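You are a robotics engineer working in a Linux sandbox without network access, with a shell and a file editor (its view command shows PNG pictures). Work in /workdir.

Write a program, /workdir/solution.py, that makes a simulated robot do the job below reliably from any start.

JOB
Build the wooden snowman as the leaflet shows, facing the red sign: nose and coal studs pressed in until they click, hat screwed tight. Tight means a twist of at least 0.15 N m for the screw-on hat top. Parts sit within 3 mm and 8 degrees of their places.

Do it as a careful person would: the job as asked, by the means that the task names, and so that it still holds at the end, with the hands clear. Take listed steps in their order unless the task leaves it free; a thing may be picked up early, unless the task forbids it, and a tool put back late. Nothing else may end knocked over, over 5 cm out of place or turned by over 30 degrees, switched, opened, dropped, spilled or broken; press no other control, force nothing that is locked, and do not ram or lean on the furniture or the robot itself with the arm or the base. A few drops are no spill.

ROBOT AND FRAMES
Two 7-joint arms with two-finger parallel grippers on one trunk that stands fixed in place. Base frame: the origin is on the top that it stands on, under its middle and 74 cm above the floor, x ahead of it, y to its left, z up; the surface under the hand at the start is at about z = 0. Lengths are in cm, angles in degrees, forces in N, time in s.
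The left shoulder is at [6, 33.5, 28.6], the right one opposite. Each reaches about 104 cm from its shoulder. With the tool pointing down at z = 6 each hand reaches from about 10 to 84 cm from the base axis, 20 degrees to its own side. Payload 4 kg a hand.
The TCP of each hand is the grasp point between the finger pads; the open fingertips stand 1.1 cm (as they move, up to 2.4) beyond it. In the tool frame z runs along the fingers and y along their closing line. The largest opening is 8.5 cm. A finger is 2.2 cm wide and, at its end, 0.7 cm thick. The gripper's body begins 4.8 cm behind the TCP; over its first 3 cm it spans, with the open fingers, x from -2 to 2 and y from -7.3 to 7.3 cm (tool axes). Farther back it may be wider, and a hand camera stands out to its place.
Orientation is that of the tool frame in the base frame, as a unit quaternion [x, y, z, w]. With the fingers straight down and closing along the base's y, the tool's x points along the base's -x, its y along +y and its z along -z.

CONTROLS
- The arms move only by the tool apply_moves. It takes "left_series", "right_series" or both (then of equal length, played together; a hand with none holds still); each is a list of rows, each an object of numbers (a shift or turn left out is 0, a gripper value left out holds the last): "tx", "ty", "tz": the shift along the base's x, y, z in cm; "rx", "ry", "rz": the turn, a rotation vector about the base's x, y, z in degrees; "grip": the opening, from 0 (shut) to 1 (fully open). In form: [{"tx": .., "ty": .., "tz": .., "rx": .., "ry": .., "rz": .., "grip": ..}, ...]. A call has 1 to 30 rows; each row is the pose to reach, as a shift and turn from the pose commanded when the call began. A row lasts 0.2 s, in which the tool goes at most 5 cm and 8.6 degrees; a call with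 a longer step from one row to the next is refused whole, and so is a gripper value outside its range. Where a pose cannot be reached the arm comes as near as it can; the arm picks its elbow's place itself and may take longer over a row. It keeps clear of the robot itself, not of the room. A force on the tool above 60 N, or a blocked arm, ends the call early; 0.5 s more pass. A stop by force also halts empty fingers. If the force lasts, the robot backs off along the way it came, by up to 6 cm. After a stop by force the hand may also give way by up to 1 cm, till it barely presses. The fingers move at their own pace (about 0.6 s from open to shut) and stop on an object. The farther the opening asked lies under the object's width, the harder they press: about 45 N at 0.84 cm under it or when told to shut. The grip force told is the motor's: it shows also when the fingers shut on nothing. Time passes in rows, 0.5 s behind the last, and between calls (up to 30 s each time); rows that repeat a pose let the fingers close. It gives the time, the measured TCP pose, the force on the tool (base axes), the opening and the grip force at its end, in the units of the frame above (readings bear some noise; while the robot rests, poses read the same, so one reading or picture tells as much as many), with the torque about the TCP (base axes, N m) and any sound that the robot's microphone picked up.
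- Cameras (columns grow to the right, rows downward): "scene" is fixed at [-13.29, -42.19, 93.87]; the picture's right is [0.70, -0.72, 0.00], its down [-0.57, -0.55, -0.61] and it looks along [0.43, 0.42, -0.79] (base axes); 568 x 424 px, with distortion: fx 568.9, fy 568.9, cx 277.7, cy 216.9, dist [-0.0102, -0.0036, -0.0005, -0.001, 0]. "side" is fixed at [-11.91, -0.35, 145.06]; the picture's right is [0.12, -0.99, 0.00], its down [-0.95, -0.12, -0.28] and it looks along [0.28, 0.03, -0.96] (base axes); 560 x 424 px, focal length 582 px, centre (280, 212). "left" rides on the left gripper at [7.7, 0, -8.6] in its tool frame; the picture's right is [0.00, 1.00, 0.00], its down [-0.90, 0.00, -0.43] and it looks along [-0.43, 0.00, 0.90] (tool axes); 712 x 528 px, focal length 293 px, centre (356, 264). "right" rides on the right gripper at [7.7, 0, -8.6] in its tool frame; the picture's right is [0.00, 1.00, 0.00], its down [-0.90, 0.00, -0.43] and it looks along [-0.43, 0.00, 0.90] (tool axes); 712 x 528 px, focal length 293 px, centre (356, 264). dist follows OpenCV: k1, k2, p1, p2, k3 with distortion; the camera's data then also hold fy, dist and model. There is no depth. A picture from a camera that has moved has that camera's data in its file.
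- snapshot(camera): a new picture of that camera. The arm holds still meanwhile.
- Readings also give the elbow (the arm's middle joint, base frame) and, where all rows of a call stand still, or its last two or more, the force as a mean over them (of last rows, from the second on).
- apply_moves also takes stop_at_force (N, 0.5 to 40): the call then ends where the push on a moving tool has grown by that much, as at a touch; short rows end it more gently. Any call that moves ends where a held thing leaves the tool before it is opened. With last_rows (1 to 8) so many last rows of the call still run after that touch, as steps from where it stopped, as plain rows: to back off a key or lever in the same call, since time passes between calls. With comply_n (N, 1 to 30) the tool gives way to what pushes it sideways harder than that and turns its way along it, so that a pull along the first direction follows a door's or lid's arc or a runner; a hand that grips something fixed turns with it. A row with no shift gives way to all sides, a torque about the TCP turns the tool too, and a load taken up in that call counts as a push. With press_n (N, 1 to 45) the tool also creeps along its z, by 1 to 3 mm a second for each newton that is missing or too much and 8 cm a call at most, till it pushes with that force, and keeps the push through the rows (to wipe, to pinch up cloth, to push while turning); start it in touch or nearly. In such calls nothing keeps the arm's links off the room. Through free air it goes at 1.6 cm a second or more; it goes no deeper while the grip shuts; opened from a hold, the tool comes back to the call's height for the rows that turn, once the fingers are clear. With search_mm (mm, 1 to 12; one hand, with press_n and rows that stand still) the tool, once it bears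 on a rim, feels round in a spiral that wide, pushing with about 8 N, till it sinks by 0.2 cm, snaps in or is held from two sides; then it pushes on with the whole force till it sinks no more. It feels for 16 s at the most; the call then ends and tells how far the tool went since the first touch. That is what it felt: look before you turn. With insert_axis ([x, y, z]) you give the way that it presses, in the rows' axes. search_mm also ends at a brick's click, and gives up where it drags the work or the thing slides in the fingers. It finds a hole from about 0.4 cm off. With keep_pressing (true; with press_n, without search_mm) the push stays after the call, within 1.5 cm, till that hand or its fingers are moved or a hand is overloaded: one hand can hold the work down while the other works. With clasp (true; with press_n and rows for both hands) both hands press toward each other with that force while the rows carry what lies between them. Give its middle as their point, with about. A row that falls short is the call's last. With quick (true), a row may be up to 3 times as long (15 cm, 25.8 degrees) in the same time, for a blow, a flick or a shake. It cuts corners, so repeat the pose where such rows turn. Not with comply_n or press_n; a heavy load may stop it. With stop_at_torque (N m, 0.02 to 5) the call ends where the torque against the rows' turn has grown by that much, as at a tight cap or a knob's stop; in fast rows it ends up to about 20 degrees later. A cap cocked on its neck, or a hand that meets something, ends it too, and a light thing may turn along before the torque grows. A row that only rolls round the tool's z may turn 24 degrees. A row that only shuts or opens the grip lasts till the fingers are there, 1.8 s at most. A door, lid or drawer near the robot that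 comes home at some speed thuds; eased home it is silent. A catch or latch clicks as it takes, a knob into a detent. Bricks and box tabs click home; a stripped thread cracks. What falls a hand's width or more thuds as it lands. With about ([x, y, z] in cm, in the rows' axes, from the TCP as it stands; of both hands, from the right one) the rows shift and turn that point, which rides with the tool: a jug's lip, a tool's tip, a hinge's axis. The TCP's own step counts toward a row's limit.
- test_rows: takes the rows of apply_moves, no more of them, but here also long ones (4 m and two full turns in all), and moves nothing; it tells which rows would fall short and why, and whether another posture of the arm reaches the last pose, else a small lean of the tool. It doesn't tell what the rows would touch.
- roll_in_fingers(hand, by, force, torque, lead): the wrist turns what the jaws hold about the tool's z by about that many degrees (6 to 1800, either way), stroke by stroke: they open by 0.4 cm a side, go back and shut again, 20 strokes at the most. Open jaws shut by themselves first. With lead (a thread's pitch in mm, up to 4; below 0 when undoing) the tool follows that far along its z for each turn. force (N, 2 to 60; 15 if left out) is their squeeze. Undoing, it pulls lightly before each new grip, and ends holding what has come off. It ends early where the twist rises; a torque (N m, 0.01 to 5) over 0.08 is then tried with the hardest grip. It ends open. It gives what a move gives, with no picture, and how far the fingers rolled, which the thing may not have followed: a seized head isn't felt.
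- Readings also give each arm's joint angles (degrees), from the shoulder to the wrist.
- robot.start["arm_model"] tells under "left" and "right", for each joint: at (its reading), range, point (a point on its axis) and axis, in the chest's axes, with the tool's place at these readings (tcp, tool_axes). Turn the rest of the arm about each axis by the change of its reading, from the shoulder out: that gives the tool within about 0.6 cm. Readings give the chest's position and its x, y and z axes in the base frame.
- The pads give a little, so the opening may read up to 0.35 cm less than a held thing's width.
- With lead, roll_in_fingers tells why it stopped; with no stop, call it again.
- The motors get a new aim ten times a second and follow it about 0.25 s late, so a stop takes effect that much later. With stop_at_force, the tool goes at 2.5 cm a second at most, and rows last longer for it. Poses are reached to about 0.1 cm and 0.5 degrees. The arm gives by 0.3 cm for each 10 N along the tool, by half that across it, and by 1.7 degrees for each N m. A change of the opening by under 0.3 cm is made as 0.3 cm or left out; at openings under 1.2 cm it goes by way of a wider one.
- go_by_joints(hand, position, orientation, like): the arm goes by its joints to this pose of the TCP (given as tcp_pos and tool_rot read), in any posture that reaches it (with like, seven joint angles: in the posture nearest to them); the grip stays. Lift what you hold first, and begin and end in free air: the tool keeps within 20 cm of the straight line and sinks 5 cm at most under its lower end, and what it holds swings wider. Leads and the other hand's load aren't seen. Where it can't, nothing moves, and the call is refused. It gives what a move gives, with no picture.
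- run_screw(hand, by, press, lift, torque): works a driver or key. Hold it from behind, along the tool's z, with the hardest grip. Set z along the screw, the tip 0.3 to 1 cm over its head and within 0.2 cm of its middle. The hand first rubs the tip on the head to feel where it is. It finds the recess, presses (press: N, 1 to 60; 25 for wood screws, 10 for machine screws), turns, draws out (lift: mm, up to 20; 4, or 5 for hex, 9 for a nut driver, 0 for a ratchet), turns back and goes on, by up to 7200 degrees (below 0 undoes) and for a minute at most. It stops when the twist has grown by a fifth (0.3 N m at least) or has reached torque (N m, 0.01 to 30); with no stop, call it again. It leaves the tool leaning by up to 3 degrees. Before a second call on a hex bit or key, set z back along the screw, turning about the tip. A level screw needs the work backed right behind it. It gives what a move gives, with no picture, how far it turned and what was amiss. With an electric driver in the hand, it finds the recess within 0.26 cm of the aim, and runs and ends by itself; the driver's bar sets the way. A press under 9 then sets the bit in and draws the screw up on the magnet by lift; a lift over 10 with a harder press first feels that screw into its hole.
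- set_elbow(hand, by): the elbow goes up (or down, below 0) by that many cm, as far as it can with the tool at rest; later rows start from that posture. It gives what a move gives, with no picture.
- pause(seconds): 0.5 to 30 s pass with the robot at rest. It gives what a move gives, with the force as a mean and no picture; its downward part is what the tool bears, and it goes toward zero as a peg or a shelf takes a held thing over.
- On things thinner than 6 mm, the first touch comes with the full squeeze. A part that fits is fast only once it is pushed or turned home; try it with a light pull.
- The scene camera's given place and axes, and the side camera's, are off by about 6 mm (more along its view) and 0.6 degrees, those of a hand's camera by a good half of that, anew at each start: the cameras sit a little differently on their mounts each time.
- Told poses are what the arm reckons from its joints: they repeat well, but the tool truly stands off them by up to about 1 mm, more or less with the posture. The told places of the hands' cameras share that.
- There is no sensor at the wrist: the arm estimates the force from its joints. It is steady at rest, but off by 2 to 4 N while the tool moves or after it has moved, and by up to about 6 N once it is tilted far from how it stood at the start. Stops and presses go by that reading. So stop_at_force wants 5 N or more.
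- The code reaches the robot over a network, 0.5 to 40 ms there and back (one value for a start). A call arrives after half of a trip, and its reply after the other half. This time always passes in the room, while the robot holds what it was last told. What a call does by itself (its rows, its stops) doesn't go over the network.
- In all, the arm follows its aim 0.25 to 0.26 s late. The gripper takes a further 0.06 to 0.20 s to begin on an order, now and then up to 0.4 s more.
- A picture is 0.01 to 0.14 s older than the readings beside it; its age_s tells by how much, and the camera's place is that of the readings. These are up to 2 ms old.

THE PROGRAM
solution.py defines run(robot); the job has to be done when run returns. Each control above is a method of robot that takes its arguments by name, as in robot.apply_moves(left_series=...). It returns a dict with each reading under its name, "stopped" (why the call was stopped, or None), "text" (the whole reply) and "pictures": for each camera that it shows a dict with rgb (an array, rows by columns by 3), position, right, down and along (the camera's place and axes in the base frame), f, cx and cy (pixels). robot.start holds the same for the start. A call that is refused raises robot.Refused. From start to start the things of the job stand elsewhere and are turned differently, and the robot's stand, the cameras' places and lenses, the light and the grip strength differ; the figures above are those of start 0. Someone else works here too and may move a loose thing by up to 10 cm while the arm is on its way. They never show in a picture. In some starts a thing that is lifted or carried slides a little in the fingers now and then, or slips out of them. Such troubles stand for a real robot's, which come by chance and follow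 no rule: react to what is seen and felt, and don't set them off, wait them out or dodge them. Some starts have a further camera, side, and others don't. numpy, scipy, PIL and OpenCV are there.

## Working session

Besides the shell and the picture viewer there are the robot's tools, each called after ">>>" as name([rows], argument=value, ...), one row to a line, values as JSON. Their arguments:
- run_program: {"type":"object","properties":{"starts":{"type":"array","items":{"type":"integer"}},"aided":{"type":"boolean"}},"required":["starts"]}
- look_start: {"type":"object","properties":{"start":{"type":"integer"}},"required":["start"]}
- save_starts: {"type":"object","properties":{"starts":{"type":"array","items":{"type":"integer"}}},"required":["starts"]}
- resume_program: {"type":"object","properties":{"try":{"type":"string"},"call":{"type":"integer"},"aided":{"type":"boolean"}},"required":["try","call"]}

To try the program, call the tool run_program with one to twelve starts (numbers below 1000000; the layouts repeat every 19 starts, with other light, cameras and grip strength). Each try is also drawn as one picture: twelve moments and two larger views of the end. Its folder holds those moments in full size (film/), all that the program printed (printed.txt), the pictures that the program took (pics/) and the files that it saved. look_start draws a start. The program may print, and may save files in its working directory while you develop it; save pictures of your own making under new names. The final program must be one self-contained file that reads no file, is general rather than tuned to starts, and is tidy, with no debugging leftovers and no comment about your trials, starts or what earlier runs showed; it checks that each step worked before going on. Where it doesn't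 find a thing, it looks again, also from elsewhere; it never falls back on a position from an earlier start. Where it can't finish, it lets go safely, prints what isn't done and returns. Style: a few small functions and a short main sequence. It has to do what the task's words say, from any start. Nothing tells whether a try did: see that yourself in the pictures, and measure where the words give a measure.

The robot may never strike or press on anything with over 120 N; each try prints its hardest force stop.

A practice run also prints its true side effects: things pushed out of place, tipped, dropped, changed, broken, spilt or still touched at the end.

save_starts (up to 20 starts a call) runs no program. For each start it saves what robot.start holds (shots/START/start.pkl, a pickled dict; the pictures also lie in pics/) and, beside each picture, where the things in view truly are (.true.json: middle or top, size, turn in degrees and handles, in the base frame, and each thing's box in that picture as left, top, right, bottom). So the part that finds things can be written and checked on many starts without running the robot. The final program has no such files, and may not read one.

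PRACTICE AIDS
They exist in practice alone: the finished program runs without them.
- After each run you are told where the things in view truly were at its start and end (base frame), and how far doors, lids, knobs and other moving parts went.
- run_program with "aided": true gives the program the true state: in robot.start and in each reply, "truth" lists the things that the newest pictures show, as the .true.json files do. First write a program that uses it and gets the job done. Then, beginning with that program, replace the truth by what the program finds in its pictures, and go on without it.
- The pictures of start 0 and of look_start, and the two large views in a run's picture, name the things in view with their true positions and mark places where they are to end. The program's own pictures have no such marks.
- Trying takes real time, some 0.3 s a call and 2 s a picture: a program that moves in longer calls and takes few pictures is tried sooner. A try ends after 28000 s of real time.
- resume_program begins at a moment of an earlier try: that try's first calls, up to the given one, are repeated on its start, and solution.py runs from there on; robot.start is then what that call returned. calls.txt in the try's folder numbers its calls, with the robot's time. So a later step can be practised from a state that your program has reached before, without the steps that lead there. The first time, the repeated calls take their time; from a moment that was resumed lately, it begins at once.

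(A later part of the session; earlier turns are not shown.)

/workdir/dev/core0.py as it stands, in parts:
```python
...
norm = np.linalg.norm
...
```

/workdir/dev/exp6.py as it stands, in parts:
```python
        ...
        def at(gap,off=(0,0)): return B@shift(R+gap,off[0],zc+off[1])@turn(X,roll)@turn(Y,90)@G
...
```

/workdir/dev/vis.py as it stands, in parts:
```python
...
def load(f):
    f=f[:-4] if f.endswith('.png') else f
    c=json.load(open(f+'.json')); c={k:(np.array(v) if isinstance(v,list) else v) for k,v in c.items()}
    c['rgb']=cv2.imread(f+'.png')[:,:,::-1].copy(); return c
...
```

View /workdir/dev/m.png

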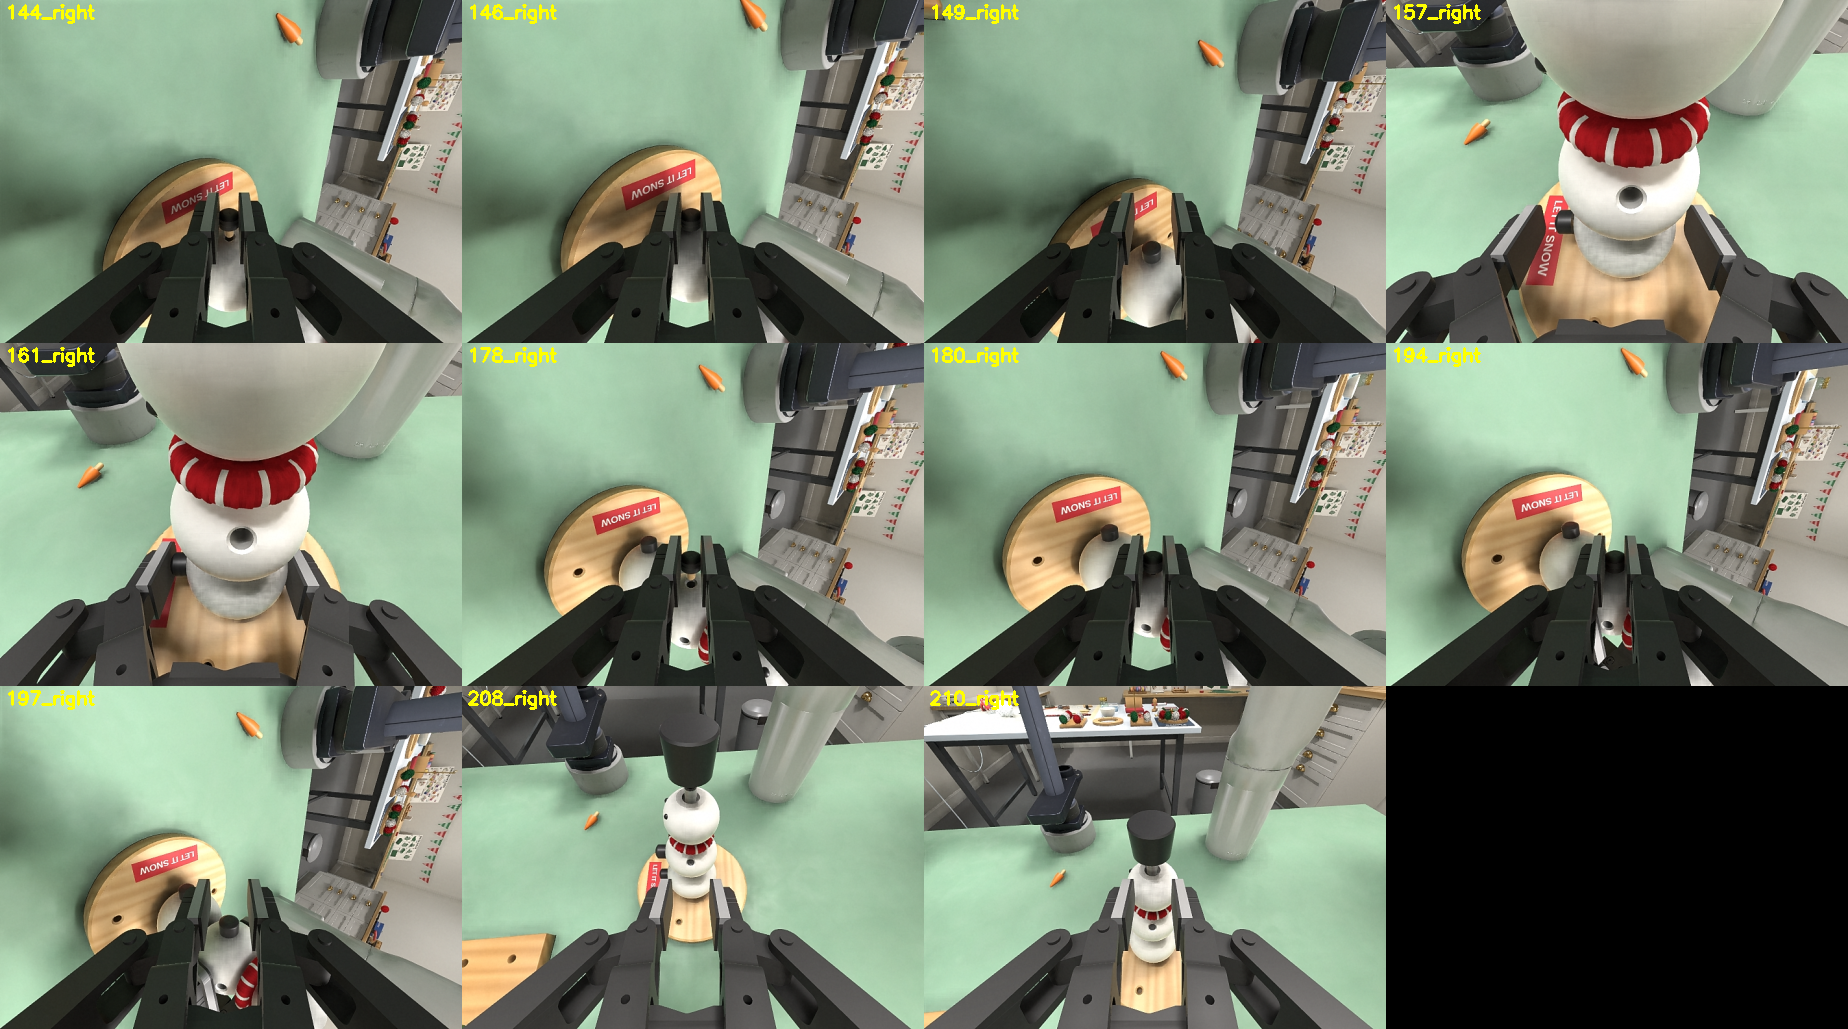

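```bash
mkdir -p /workdir/src; cd /workdir/src
cat > a_geom.py <<'E'
"""Builds the wooden snowman of the leaflet, one part at a time, by the two hand cameras.

Lengths are in cm and angles in degrees; a pose is a 4 x 4 matrix in the base frame.
Every part has its own z along its axis, and the stand and the balls face along their x.
"""
from collections import namedtuple

import cv2
import numpy as np
from numpy.linalg import inv, norm
from scipy.spatial import ConvexHull
from scipy.spatial.transform import Rotation


class Trouble(Exception):
    """A step did not go as it should."""


# ---------------------------------------------------------------- poses

X, Y, Z = np.eye(3)
SAME = np.eye(4)


def unit(v):
    return np.asarray(v, float) / (norm(v, axis=-1, keepdims=True) + 1e-12)


def pose_of(place, axes):
    pose = np.zeros(np.broadcast_shapes(np.shape(place)[:-1], np.shape(axes)[:-2]) + (4, 4))
    pose[..., :3, :3], pose[..., :3, 3], pose[..., 3, 3] = axes, place, 1
    return pose


def shift(*v):
    return pose_of(v[0] if len(v) == 1 else v, np.eye(3))


def turn(axis, degrees):
    vector = np.multiply.outer(np.asarray(degrees, float), axis)
    axes = Rotation.from_rotvec(vector.reshape(-1, 3), degrees=True).as_matrix()
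    return pose_of(np.zeros(3), axes.reshape(vector.shape + (3,)))


def apply(pose, points):
    return np.asarray(points) @ pose[:3, :3].T + pose[:3, 3]


def rotation_vector(pose):
    return Rotation.from_matrix(pose[..., :3, :3]).as_rotvec(degrees=True)


def heading(v):
    return np.degrees(np.arctan2(v[1], v[0]))


def angle(a, b):
    return np.degrees(np.arccos(np.clip(unit(a) @ unit(b), -1, 1)))


def lean(yaw, tilt):
    """The tool pointing down, then tilted; a positive tilt lowers its camera."""
    return turn(Z, yaw) @ turn(Y, 180 - np.asarray(tilt))


def chain(a, b, radius, gap=None):
    """Spheres (x, y, z, radius) along a line."""
    count = int(norm(np.subtract(b, a)) / (gap or radius)) + 2
    return np.c_[np.linspace(a, b, count), np.full(count, radius)]


def placed(pose, spheres):
    return np.c_[apply(pose, spheres[:, :3]), spheres[:, 3]]


E
cat > b_robot.py <<'E'
# ---------------------------------------------------------------- the robot's build

SIDE = dict(left=1, right=-1)
UPPER_ARM, FOREARM, HAND = 42.1, 31.4, 31.0
JOINT_LIMITS = np.array([172, 100, 175, 145, 175, 117, 175])
JOINT_EFFORT = np.array([1.5, 1.5, 1, 1, 1.2, 1.5, 0.5])
OPEN, PAD = 8.5, 1.1
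TRUNK = np.vstack(
    [[[0, 0, 1.5, 5.6], [0, 0, 6, 4.8]], chain([-0.5, 0, 10], [-18, 0, 83], 2.3)]
    + [chain([-11, y, 9.4], [6.3, y, 9.4], 1.2) for y in (-1.6, 0, 1.6)]
    + [chain([6, y, 0], [6, y, 28.6], 5.1, 3) for y in (-33, 33)])


def shoulder(hand):
    return np.array([6, 33 * SIDE[hand], 28.6])


def fingertip(width):
    """How far the fingertips stand beyond the TCP at this opening."""
    return np.sqrt(5.715 ** 2 - (width / 2 - 0.49) ** 2) - 3.25


def hand_boxes(width):
    """Rounded boxes (middle, half size, radius) in the tool frame, the four of the fingertips first."""
    tip, half = fingertip(width), width / 2
    out = max(6.2, half + 3.1)
    link = (half + 3.1 + out) / 4
    finger = [(0, half + .38, tip - 1.9, PAD, .38, 1.9, 0), (0, half + 1.05, tip - 2.2, 1, .35, 1.6, 0),
              (0, half + 1.7, tip - 4.35, 1.7, 1.4, .95, 0),
              (0, link + half / 2 + .15, tip - 5.9, 2, link - half / 2 - .15, .9, 0)]
    body = [(0, 0, -7.2, 2, out, 2.4, 0), (0, 0, -18, 0, 0, 7, 3.9), (8.1, 0, -9.6, .6, .4, .6, 1.1),
            (5.4, 0, -11, 1.5, 0, .4, .5), (5.8, 0, -14.6, 1.2, 3.5, .5, 1.2),
            (-4.2, 0, -9.85, 1.1, 1.6, 1.85, 0), (0, 0, -HAND, 0, 0, 0, 6)]
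    return np.array([(x, side * y, *rest) for x, y, *rest in finger for side in (1, -1)] + body, float)


def hand_gaps(tools, width, spheres):
    """For each tool pose and box: the room to the spheres, and the height over the table."""
    boxes, axes, place = hand_boxes(width), tools[:, :3, :3], tools[:, :3, 3]
    height = axes[:, 2] @ boxes[:, :3].T + place[:, 2:] - abs(axes[:, 2]) @ boxes[:, 3:6].T - boxes[:, 6]
    local = (spheres[:, :3] - place[:, None]) @ axes
    near = (abs(local - [2, 0, -17]) - spheres[:, 3:] < [11.5, 10.5, 23]).all(-1)
    tool, sphere = np.nonzero(near)
    outside = np.maximum(abs(local[near][:, None] - boxes[:, :3]) - boxes[:, 3:6], 0)
    room = np.full(height.shape, 3.0)
    np.minimum.at(room, tool, norm(outside, axis=-1) - spheres[sphere, 3:] - boxes[:, 6])
    return room, height


def link_gap(a, b, spheres):
    """The room between each line from a to b and the spheres."""
    line, offset = (b - a)[..., None, :], spheres[:, :3] - a[..., None, :]
    along = np.clip((offset * line).sum(-1) / (line * line).sum(-1), 0, 1)
    return (norm(offset - along[..., None] * line, axis=-1) - spheres[:, 3]).min(-1)


def arm_gap(hand, tools, elbow, wrist, spheres):
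    """The room that the upper arm and the forearm have, also from the hand."""
    top = np.broadcast_to(shoulder(hand), elbow.shape)
    spheres = spheres[(spheres[:, 2] + spheres[:, 3] > 9) & (norm(spheres[:, :2] - shoulder(hand)[:2], axis=1) > 1)]
    spheres = spheres[np.unique(spheres[:, :3] // 2, axis=0, return_index=True)[1]]
    gaps = [link_gap(top, elbow, spheres) - 6.5, link_gap(elbow, wrist, spheres) - 6, elbow[..., 2] - 12]
    for x, z, radius in ((0, -3, 6), (5, -12, 6)):
        offset = tools[..., :3, :] @ [x, 0, z, 1] - top
        along = np.clip((offset * (elbow - top)).sum(-1, keepdims=True) / UPPER_ARM ** 2, 0, 1)
        gaps.append(norm(offset - along * (elbow - top), axis=-1) - radius - 5)
    return np.min(gaps, axis=0)


def euler_zyz(axes, flip):
    sign = np.where(flip, -1.0, 1.0)
    return np.degrees(np.stack([np.arctan2(sign * axes[..., 1, 2], sign * axes[..., 0, 2]),
                                sign * np.arccos(np.clip(axes[..., 2, 2], -1, 1)),
                                np.arctan2(sign * axes[..., 2, 1], -sign * axes[..., 2, 0])], -1))


def joint_signs(hand):
    return np.array([-1, 0, 1, 0, 1, 0, 1]) * SIDE[hand] + [0, 1, 0, 1, 0, 1, 0]


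def posture(hand, tools, swivel, flip):
    """Joint angles, elbow and wrist for tool poses, the elbow swung that far from its highest place."""
    axes = tools[..., :3, :3]
    wrist = tools[..., :3, 3] - HAND * axes[..., 2]
    reach = norm(wrist - shoulder(hand), axis=-1, keepdims=True)
    out = (wrist - shoulder(hand)) / reach
    cosine = np.clip((UPPER_ARM ** 2 + reach ** 2 - FOREARM ** 2) / (2 * UPPER_ARM * reach), -1, .9999)
    up, swivel = unit(Z - out[..., 2:] * out), np.radians(swivel)
    upper = cosine * out + np.sqrt(1 - cosine ** 2) * (np.cos(swivel) * up + np.sin(swivel) * np.cross(out, up))
    elbow = shoulder(hand) + UPPER_ARM * upper
    fore = unit(wrist - elbow)
    hinge = unit(np.cross(upper, fore))
    first = np.stack([np.cross(hinge, upper), hinge, upper], -1)
    second = np.stack([np.cross(hinge, fore), hinge, fore], -2)
    bend = np.degrees(np.arccos(np.clip((upper * fore).sum(-1, keepdims=True), -1, 1)))
    joints = [euler_zyz(first, first[..., 2, 0] > 0), bend, euler_zyz(second @ axes * [-1, -1, 1], flip)]
    return np.concatenate(joints, -1) * joint_signs(hand), elbow, wrist


def forward(hand, joints):
    """Tool pose, elbow and wrist at these joint angles."""
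    q = np.moveaxis(joints * joint_signs(hand), -1, 0)
    elbow = shift(shoulder(hand)) @ turn(Z, q[0]) @ turn(Y, q[1]) @ turn(Z, q[2]) @ shift(0, 0, UPPER_ARM)
    wrist = elbow @ turn(Y, q[3]) @ shift(0, 0, FOREARM)
    tool = wrist @ turn(Z, q[4]) @ turn(Y, q[5]) @ turn(Z, q[6] + 180) @ shift(0, 0, HAND)
    return tool, elbow[..., :3, 3], wrist[..., :3, 3]


def joint_margin(joints):
    """About how many degrees a posture is from a joint's end or a stretched elbow."""
    return np.minimum(((JOINT_LIMITS - abs(joints)) * [2, 1, 9, 2.5, 1, 1.5, 1]).min(-1), joints[..., 3] - 22)


def best_postures(hand, paths, spheres, near):
    """For each path of tool poses: its best posture's merit (below 0: none) and first joint angles."""
    merit, start = np.full(len(paths), -1.0), np.zeros((len(paths), 7))
    for swivel in (0, -15, 15, -30, 30, -45, 45, -60, 60):
        room = None
        for flip in (False, True):
            joints, elbow, wrist = posture(hand, paths, swivel, flip)
            margin = np.minimum(joint_margin(joints), 2 * (abs(joints[..., 5]) - 8)).min(1)
            margin = np.minimum(margin, 90 - abs(np.diff(joints[..., 4:], axis=1)).max((1, 2)))
            effort = 0.1 * abs(swivel) + 0.02 * abs(joints[:, 0] - near) @ JOINT_EFFORT
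            if not ((margin > 5) & (1 - effort / 50 > merit)).any():
                continue
            room = arm_gap(hand, paths, elbow, wrist, spheres).min(1) if room is None else room
            margin = np.minimum(margin, 6 * room)
            value = np.where(margin > 5, np.maximum(np.minimum(margin, 25) / 25 - effort / 50, 0.01), -1)
            better = value > merit
            merit[better], start[better] = value[better], joints[better, 0]
    return merit, start


def nearest_posture(hand, tool, near):
    """The joint angles for a tool pose that are most like the given ones; None if it is out of reach."""
    swivels = np.arange(-100, 101, 5.0)[:, None]
    tools = np.broadcast_to(tool, (len(swivels), 4, 4))
    joints = np.vstack([posture(hand, tools, swivels, flip)[0] for flip in (False, True)])
    twin = joints * [1, -1, 1, 1, 1, 1, 1] - np.sign(joints) * [180, 0, 180, 0, 0, 0, 0]
    joints = np.vstack([joints, twin])
    joints = joints[joint_margin(joints) > -5]
    return joints[np.argmin((joints - near) ** 2 @ JOINT_EFFORT)] if len(joints) else None


E
cd ../dev; python - <<'E'
exec(open('../src/a_geom.py').read()+open('../src/b_robot.py').read())
import pickle,time
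for s in range(4):
    st=pickle.load(open(f'../shots/{s}/start.pkl','rb'))
    for h in SIDE:
        q=np.array(st[h+'_joint angles']); T,E,W=forward(h,q)
        P=pose_of(st[h+'_tcp_pos'],Rotation.from_quat(st[h+'_tool_rot']).as_matrix())
        print(h,(T[:3,3]-P[:3,3]).round(1),(nearest_posture(h,P,q)-q).round(), st['arm_model'][h]['point'][1], {k:(v if k in('f','cx','cy','age_s') else '') for k,v in st['pictures'][h].items()})
E
```

```text
left [ 0.7 -0.  -0.3] [-2. -1. -3.  1.  1.  0. -1.] [5.99, 33.54, 0.0] {'position': '', 'right': '', 'down': '', 'along': '', 'f': 293.0, 'cx': 356.0, 'cy': 264.0, 'age_s': 0.109, 'rgb': ''}
right [ 1.3 -0.1 -0.5] [-2. -2. -2.  1. -2. -0.  1.] [5.7, -33.44, 0.0] {'position': '', 'right': '', 'down': '', 'along': '', 'f': 293.0, 'cx': 356.0, 'cy': 264.0, 'age_s': 0.108, 'rgb': ''}
left [ 1.3  0.  -0.8] [-2. -0. -4.  1.  0.  1. -2.] [5.65, 33.4, 0.0] {'position': '', 'right': '', 'down': '', 'along': '', 'f': 293.0, 'cx': 356.0, 'cy': 264.0, 'age_s': 0.024, 'rgb': ''}
right [ 0.7  0.2 -0.2] [-0. -1.  0.  1. -1.  0.  0.] [6.04, -33.54, 0.0] {'position': '', 'right': '', 'down': '', 'along': '', 'f': 293.0, 'cx': 356.0, 'cy': 264.0, 'age_s': 0.031, 'rgb': ''}
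left [ 0.5 -0.1 -0.2] [-2. -0. -4.  1.  1.  0. -2.] [6.13, 33.52, 0.0] {'position': '', 'right': '', 'down': '', 'along': '', 'f': 293.0, 'cx': 356.0, 'cy': 264.0, 'age_s': 0.086, 'rgb': ''}
right [-1.2  0.1  0.5] [-1.  2. -0. -1. -2.  0.  1.] [6.29, -33.45, 0.0] {'position': '', 'right': '', 'down': '', 'along': '', 'f': 293.0, 'cx': 356.0, 'cy': 264.0, 'age_s': 0.094, 'rgb': ''}
left [ 0.8  0.  -0.2] [ 2. -2.  3.  1. -1. -0.  1.] [5.93, 33.53, 0.0] {'position': '', 'right': '', 'down': '', 'along': '', 'f': 293.0, 'cx': 356.0, 'cy': 264.0, 'age_s': 0.122, 'rgb': ''}
right [ 1.5 -0.  -0.8] [-2. -1. -3.  2. -1.  1. -1.] [5.63, -33.39, 0.0] {'position': '', 'right': '', 'down': '', 'along': '', 'f': 293.0, 'cx': 356.0, 'cy': 264.0, 'age_s': 0.12, 'rgb': ''}
```

```bash
cd /workdir; ls; ls src dev runs | head -100; cat src/a_geom.py
```

```text
dev
pics
runs
shots
solution.py
src
start0
dev:
base.py
core0.py
exp1.py
exp2.py
exp3.py
exp4.py
exp5.py
exp6.py
expc.py
lay.png
lay.py
leaf1.png
leaf2.png
m.png
mont.py
ov.txt
overview.py
sceneA.png
sceneB.png
sideA.png
sideB.png
t.py
vis.py

runs:
002_start0
003_start0
004_start0
005_start0
006_start6
007_start2
008_start21
009_start100
009_start101
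009_start102
009_start103
009_start104
009_start105
009_start106
009_start107
010_start18
011_start18
012_start18
013_start18
014_start18
015_start18
016_start18

src:
a_geom.py
b_robot.py
"""Builds the wooden snowman of the leaflet, one part at a time, by the two hand cameras.

Lengths are in cm and angles in degrees; a pose is a 4 x 4 matrix in the base frame.
Every part has its own z along its axis, and the stand and the balls face along their x.
"""
from collections import namedtuple

import cv2
import numpy as np
from numpy.linalg import inv, norm
from scipy.spatial import ConvexHull
from scipy.spatial.transform import Rotation


class Trouble(Exception):
    """A step did not go as it should."""


# ---------------------------------------------------------------- poses

X, Y, Z = np.eye(3)
SAME = np.eye(4)


def unit(v):
    return np.asarray(v, float) / (norm(v, axis=-1, keepdims=True) + 1e-12)


def pose_of(place, axes):
    pose = np.zeros(np.broadcast_shapes(np.shape(place)[:-1], np.shape(axes)[:-2]) + (4, 4))
    pose[..., :3, :3], pose[..., :3, 3], pose[..., 3, 3] = axes, place, 1
    return pose


def shift(*v):
    return pose_of(v[0] if len(v) == 1 else v, np.eye(3))


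def turn(axis, degrees):
    vector = np.multiply.outer(np.asarray(degrees, float), axis)
    axes = Rotation.from_rotvec(vector.reshape(-1, 3), degrees=True).as_matrix()
    return pose_of(np.zeros(3), axes.reshape(vector.shape + (3,)))


def apply(pose, points):
    return np.asarray(points) @ pose[:3, :3].T + pose[:3, 3]


def rotation_vector(pose):
    return Rotation.from_matrix(pose[..., :3, :3]).as_rotvec(degrees=True)


def heading(v):
    return np.degrees(np.arctan2(v[1], v[0]))


def angle(a, b):
    return np.degrees(np.arccos(np.clip(unit(a) @ unit(b), -1, 1)))


def lean(yaw, tilt):
    """The tool pointing down, then tilted; a positive tilt lowers its camera."""
    return turn(Z, yaw) @ turn(Y, 180 - np.asarray(tilt))


def chain(a, b, radius, gap=None):
    """Spheres (x, y, z, radius) along a line."""
    count = int(norm(np.subtract(b, a)) / (gap or radius)) + 2
    return np.c_[np.linspace(a, b, count), np.full(count, radius)]


def placed(pose, spheres):
    return np.c_[apply(pose, spheres[:, :3]), spheres[:, 3]]
```

```bash
cd /workdir; cat src/b_robot.py
```

```text
# ---------------------------------------------------------------- the robot's build

SIDE = dict(left=1, right=-1)
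UPPER_ARM, FOREARM, HAND = 42.1, 31.4, 31.0
JOINT_LIMITS = np.array([172, 100, 175, 145, 175, 117, 175])
JOINT_EFFORT = np.array([1.5, 1.5, 1, 1, 1.2, 1.5, 0.5])
OPEN, PAD = 8.5, 1.1
TRUNK = np.vstack(
    [[[0, 0, 1.5, 5.6], [0, 0, 6, 4.8]], chain([-0.5, 0, 10], [-18, 0, 83], 2.3)]
    + [chain([-11, y, 9.4], [6.3, y, 9.4], 1.2) for y in (-1.6, 0, 1.6)]
    + [chain([6, y, 0], [6, y, 28.6], 5.1, 3) for y in (-33, 33)])


def shoulder(hand):
    return np.array([6, 33 * SIDE[hand], 28.6])


def fingertip(width):
    """How far the fingertips stand beyond the TCP at this opening."""
    return np.sqrt(5.715 ** 2 - (width / 2 - 0.49) ** 2) - 3.25


def hand_boxes(width):
    """Rounded boxes (middle, half size, radius) in the tool frame, the four of the fingertips first."""
    tip, half = fingertip(width), width / 2
    out = max(6.2, half + 3.1)
    link = (half + 3.1 + out) / 4
    finger = [(0, half + .38, tip - 1.9, PAD, .38, 1.9, 0), (0, half + 1.05, tip - 2.2, 1, .35, 1.6, 0),
              (0, half + 1.7, tip - 4.35, 1.7, 1.4, .95, 0),
              (0, link + half / 2 + .15, tip - 5.9, 2, link - half / 2 - .15, .9, 0)]
    body = [(0, 0, -7.2, 2, out, 2.4, 0), (0, 0, -18, 0, 0, 7, 3.9), (8.1, 0, -9.6, .6, .4, .6, 1.1),
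            (5.4, 0, -11, 1.5, 0, .4, .5), (5.8, 0, -14.6, 1.2, 3.5, .5, 1.2),
            (-4.2, 0, -9.85, 1.1, 1.6, 1.85, 0), (0, 0, -HAND, 0, 0, 0, 6)]
    return np.array([(x, side * y, *rest) for x, y, *rest in finger for side in (1, -1)] + body, float)


def hand_gaps(tools, width, spheres):
    """For each tool pose and box: the room to the spheres, and the height over the table."""
    boxes, axes, place = hand_boxes(width), tools[:, :3, :3], tools[:, :3, 3]
    height = axes[:, 2] @ boxes[:, :3].T + place[:, 2:] - abs(axes[:, 2]) @ boxes[:, 3:6].T - boxes[:, 6]
    local = (spheres[:, :3] - place[:, None]) @ axes
    near = (abs(local - [2, 0, -17]) - spheres[:, 3:] < [11.5, 10.5, 23]).all(-1)
    tool, sphere = np.nonzero(near)
    outside = np.maximum(abs(local[near][:, None] - boxes[:, :3]) - boxes[:, 3:6], 0)
    room = np.full(height.shape, 3.0)
    np.minimum.at(room, tool, norm(outside, axis=-1) - spheres[sphere, 3:] - boxes[:, 6])
    return room, height


def link_gap(a, b, spheres):
    """The room between each line from a to b and the spheres."""
    line, offset = (b - a)[..., None, :], spheres[:, :3] - a[..., None, :]
    along = np.clip((offset * line).sum(-1) / (line * line).sum(-1), 0, 1)
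    return (norm(offset - along[..., None] * line, axis=-1) - spheres[:, 3]).min(-1)


def arm_gap(hand, tools, elbow, wrist, spheres):
    """The room that the upper arm and the forearm have, also from the hand."""
    top = np.broadcast_to(shoulder(hand), elbow.shape)
    spheres = spheres[(spheres[:, 2] + spheres[:, 3] > 9) & (norm(spheres[:, :2] - shoulder(hand)[:2], axis=1) > 1)]
    spheres = spheres[np.unique(spheres[:, :3] // 2, axis=0, return_index=True)[1]]
    gaps = [link_gap(top, elbow, spheres) - 6.5, link_gap(elbow, wrist, spheres) - 6, elbow[..., 2] - 12]
    for x, z, radius in ((0, -3, 6), (5, -12, 6)):
        offset = tools[..., :3, :] @ [x, 0, z, 1] - top
        along = np.clip((offset * (elbow - top)).sum(-1, keepdims=True) / UPPER_ARM ** 2, 0, 1)
        gaps.append(norm(offset - along * (elbow - top), axis=-1) - radius - 5)
    return np.min(gaps, axis=0)


def euler_zyz(axes, flip):
    sign = np.where(flip, -1.0, 1.0)
    return np.degrees(np.stack([np.arctan2(sign * axes[..., 1, 2], sign * axes[..., 0, 2]),
                                sign * np.arccos(np.clip(axes[..., 2, 2], -1, 1)),
                                np.arctan2(sign * axes[..., 2, 1], -sign * axes[..., 2, 0])], -1))


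def joint_signs(hand):
    return np.array([-1, 0, 1, 0, 1, 0, 1]) * SIDE[hand] + [0, 1, 0, 1, 0, 1, 0]


def posture(hand, tools, swivel, flip):
    """Joint angles, elbow and wrist for tool poses, the elbow swung that far from its highest place."""
    axes = tools[..., :3, :3]
    wrist = tools[..., :3, 3] - HAND * axes[..., 2]
    reach = norm(wrist - shoulder(hand), axis=-1, keepdims=True)
    out = (wrist - shoulder(hand)) / reach
    cosine = np.clip((UPPER_ARM ** 2 + reach ** 2 - FOREARM ** 2) / (2 * UPPER_ARM * reach), -1, .9999)
    up, swivel = unit(Z - out[..., 2:] * out), np.radians(swivel)
    upper = cosine * out + np.sqrt(1 - cosine ** 2) * (np.cos(swivel) * up + np.sin(swivel) * np.cross(out, up))
    elbow = shoulder(hand) + UPPER_ARM * upper
    fore = unit(wrist - elbow)
    hinge = unit(np.cross(upper, fore))
    first = np.stack([np.cross(hinge, upper), hinge, upper], -1)
    second = np.stack([np.cross(hinge, fore), hinge, fore], -2)
    bend = np.degrees(np.arccos(np.clip((upper * fore).sum(-1, keepdims=True), -1, 1)))
    joints = [euler_zyz(first, first[..., 2, 0] > 0), bend, euler_zyz(second @ axes * [-1, -1, 1], flip)]
    return np.concatenate(joints, -1) * joint_signs(hand), elbow, wrist


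def forward(hand, joints):
    """Tool pose, elbow and wrist at these joint angles."""
    q = np.moveaxis(joints * joint_signs(hand), -1, 0)
    elbow = shift(shoulder(hand)) @ turn(Z, q[0]) @ turn(Y, q[1]) @ turn(Z, q[2]) @ shift(0, 0, UPPER_ARM)
    wrist = elbow @ turn(Y, q[3]) @ shift(0, 0, FOREARM)
    tool = wrist @ turn(Z, q[4]) @ turn(Y, q[5]) @ turn(Z, q[6] + 180) @ shift(0, 0, HAND)
    return tool, elbow[..., :3, 3], wrist[..., :3, 3]


def joint_margin(joints):
    """About how many degrees a posture is from a joint's end or a stretched elbow."""
    return np.minimum(((JOINT_LIMITS - abs(joints)) * [2, 1, 9, 2.5, 1, 1.5, 1]).min(-1), joints[..., 3] - 22)


def best_postures(hand, paths, spheres, near):
    """For each path of tool poses: its best posture's merit (below 0: none) and first joint angles."""
    merit, start = np.full(len(paths), -1.0), np.zeros((len(paths), 7))
    for swivel in (0, -15, 15, -30, 30, -45, 45, -60, 60):
        room = None
        for flip in (False, True):
            joints, elbow, wrist = posture(hand, paths, swivel, flip)
            margin = np.minimum(joint_margin(joints), 2 * (abs(joints[..., 5]) - 8)).min(1)
            margin = np.minimum(margin, 90 - abs(np.diff(joints[..., 4:], axis=1)).max((1, 2)))
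            effort = 0.1 * abs(swivel) + 0.02 * abs(joints[:, 0] - near) @ JOINT_EFFORT
            if not ((margin > 5) & (1 - effort / 50 > merit)).any():
                continue
            room = arm_gap(hand, paths, elbow, wrist, spheres).min(1) if room is None else room
            margin = np.minimum(margin, 6 * room)
            value = np.where(margin > 5, np.maximum(np.minimum(margin, 25) / 25 - effort / 50, 0.01), -1)
            better = value > merit
            merit[better], start[better] = value[better], joints[better, 0]
    return merit, start


def nearest_posture(hand, tool, near):
    """The joint angles for a tool pose that are most like the given ones; None if it is out of reach."""
    swivels = np.arange(-100, 101, 5.0)[:, None]
    tools = np.broadcast_to(tool, (len(swivels), 4, 4))
    joints = np.vstack([posture(hand, tools, swivels, flip)[0] for flip in (False, True)])
    twin = joints * [1, -1, 1, 1, 1, 1, 1] - np.sign(joints) * [180, 0, 180, 0, 0, 0, 0]
    joints = np.vstack([joints, twin])
    joints = joints[joint_margin(joints) > -5]
    return joints[np.argmin((joints - near) ** 2 @ JOINT_EFFORT)] if len(joints) else None
```

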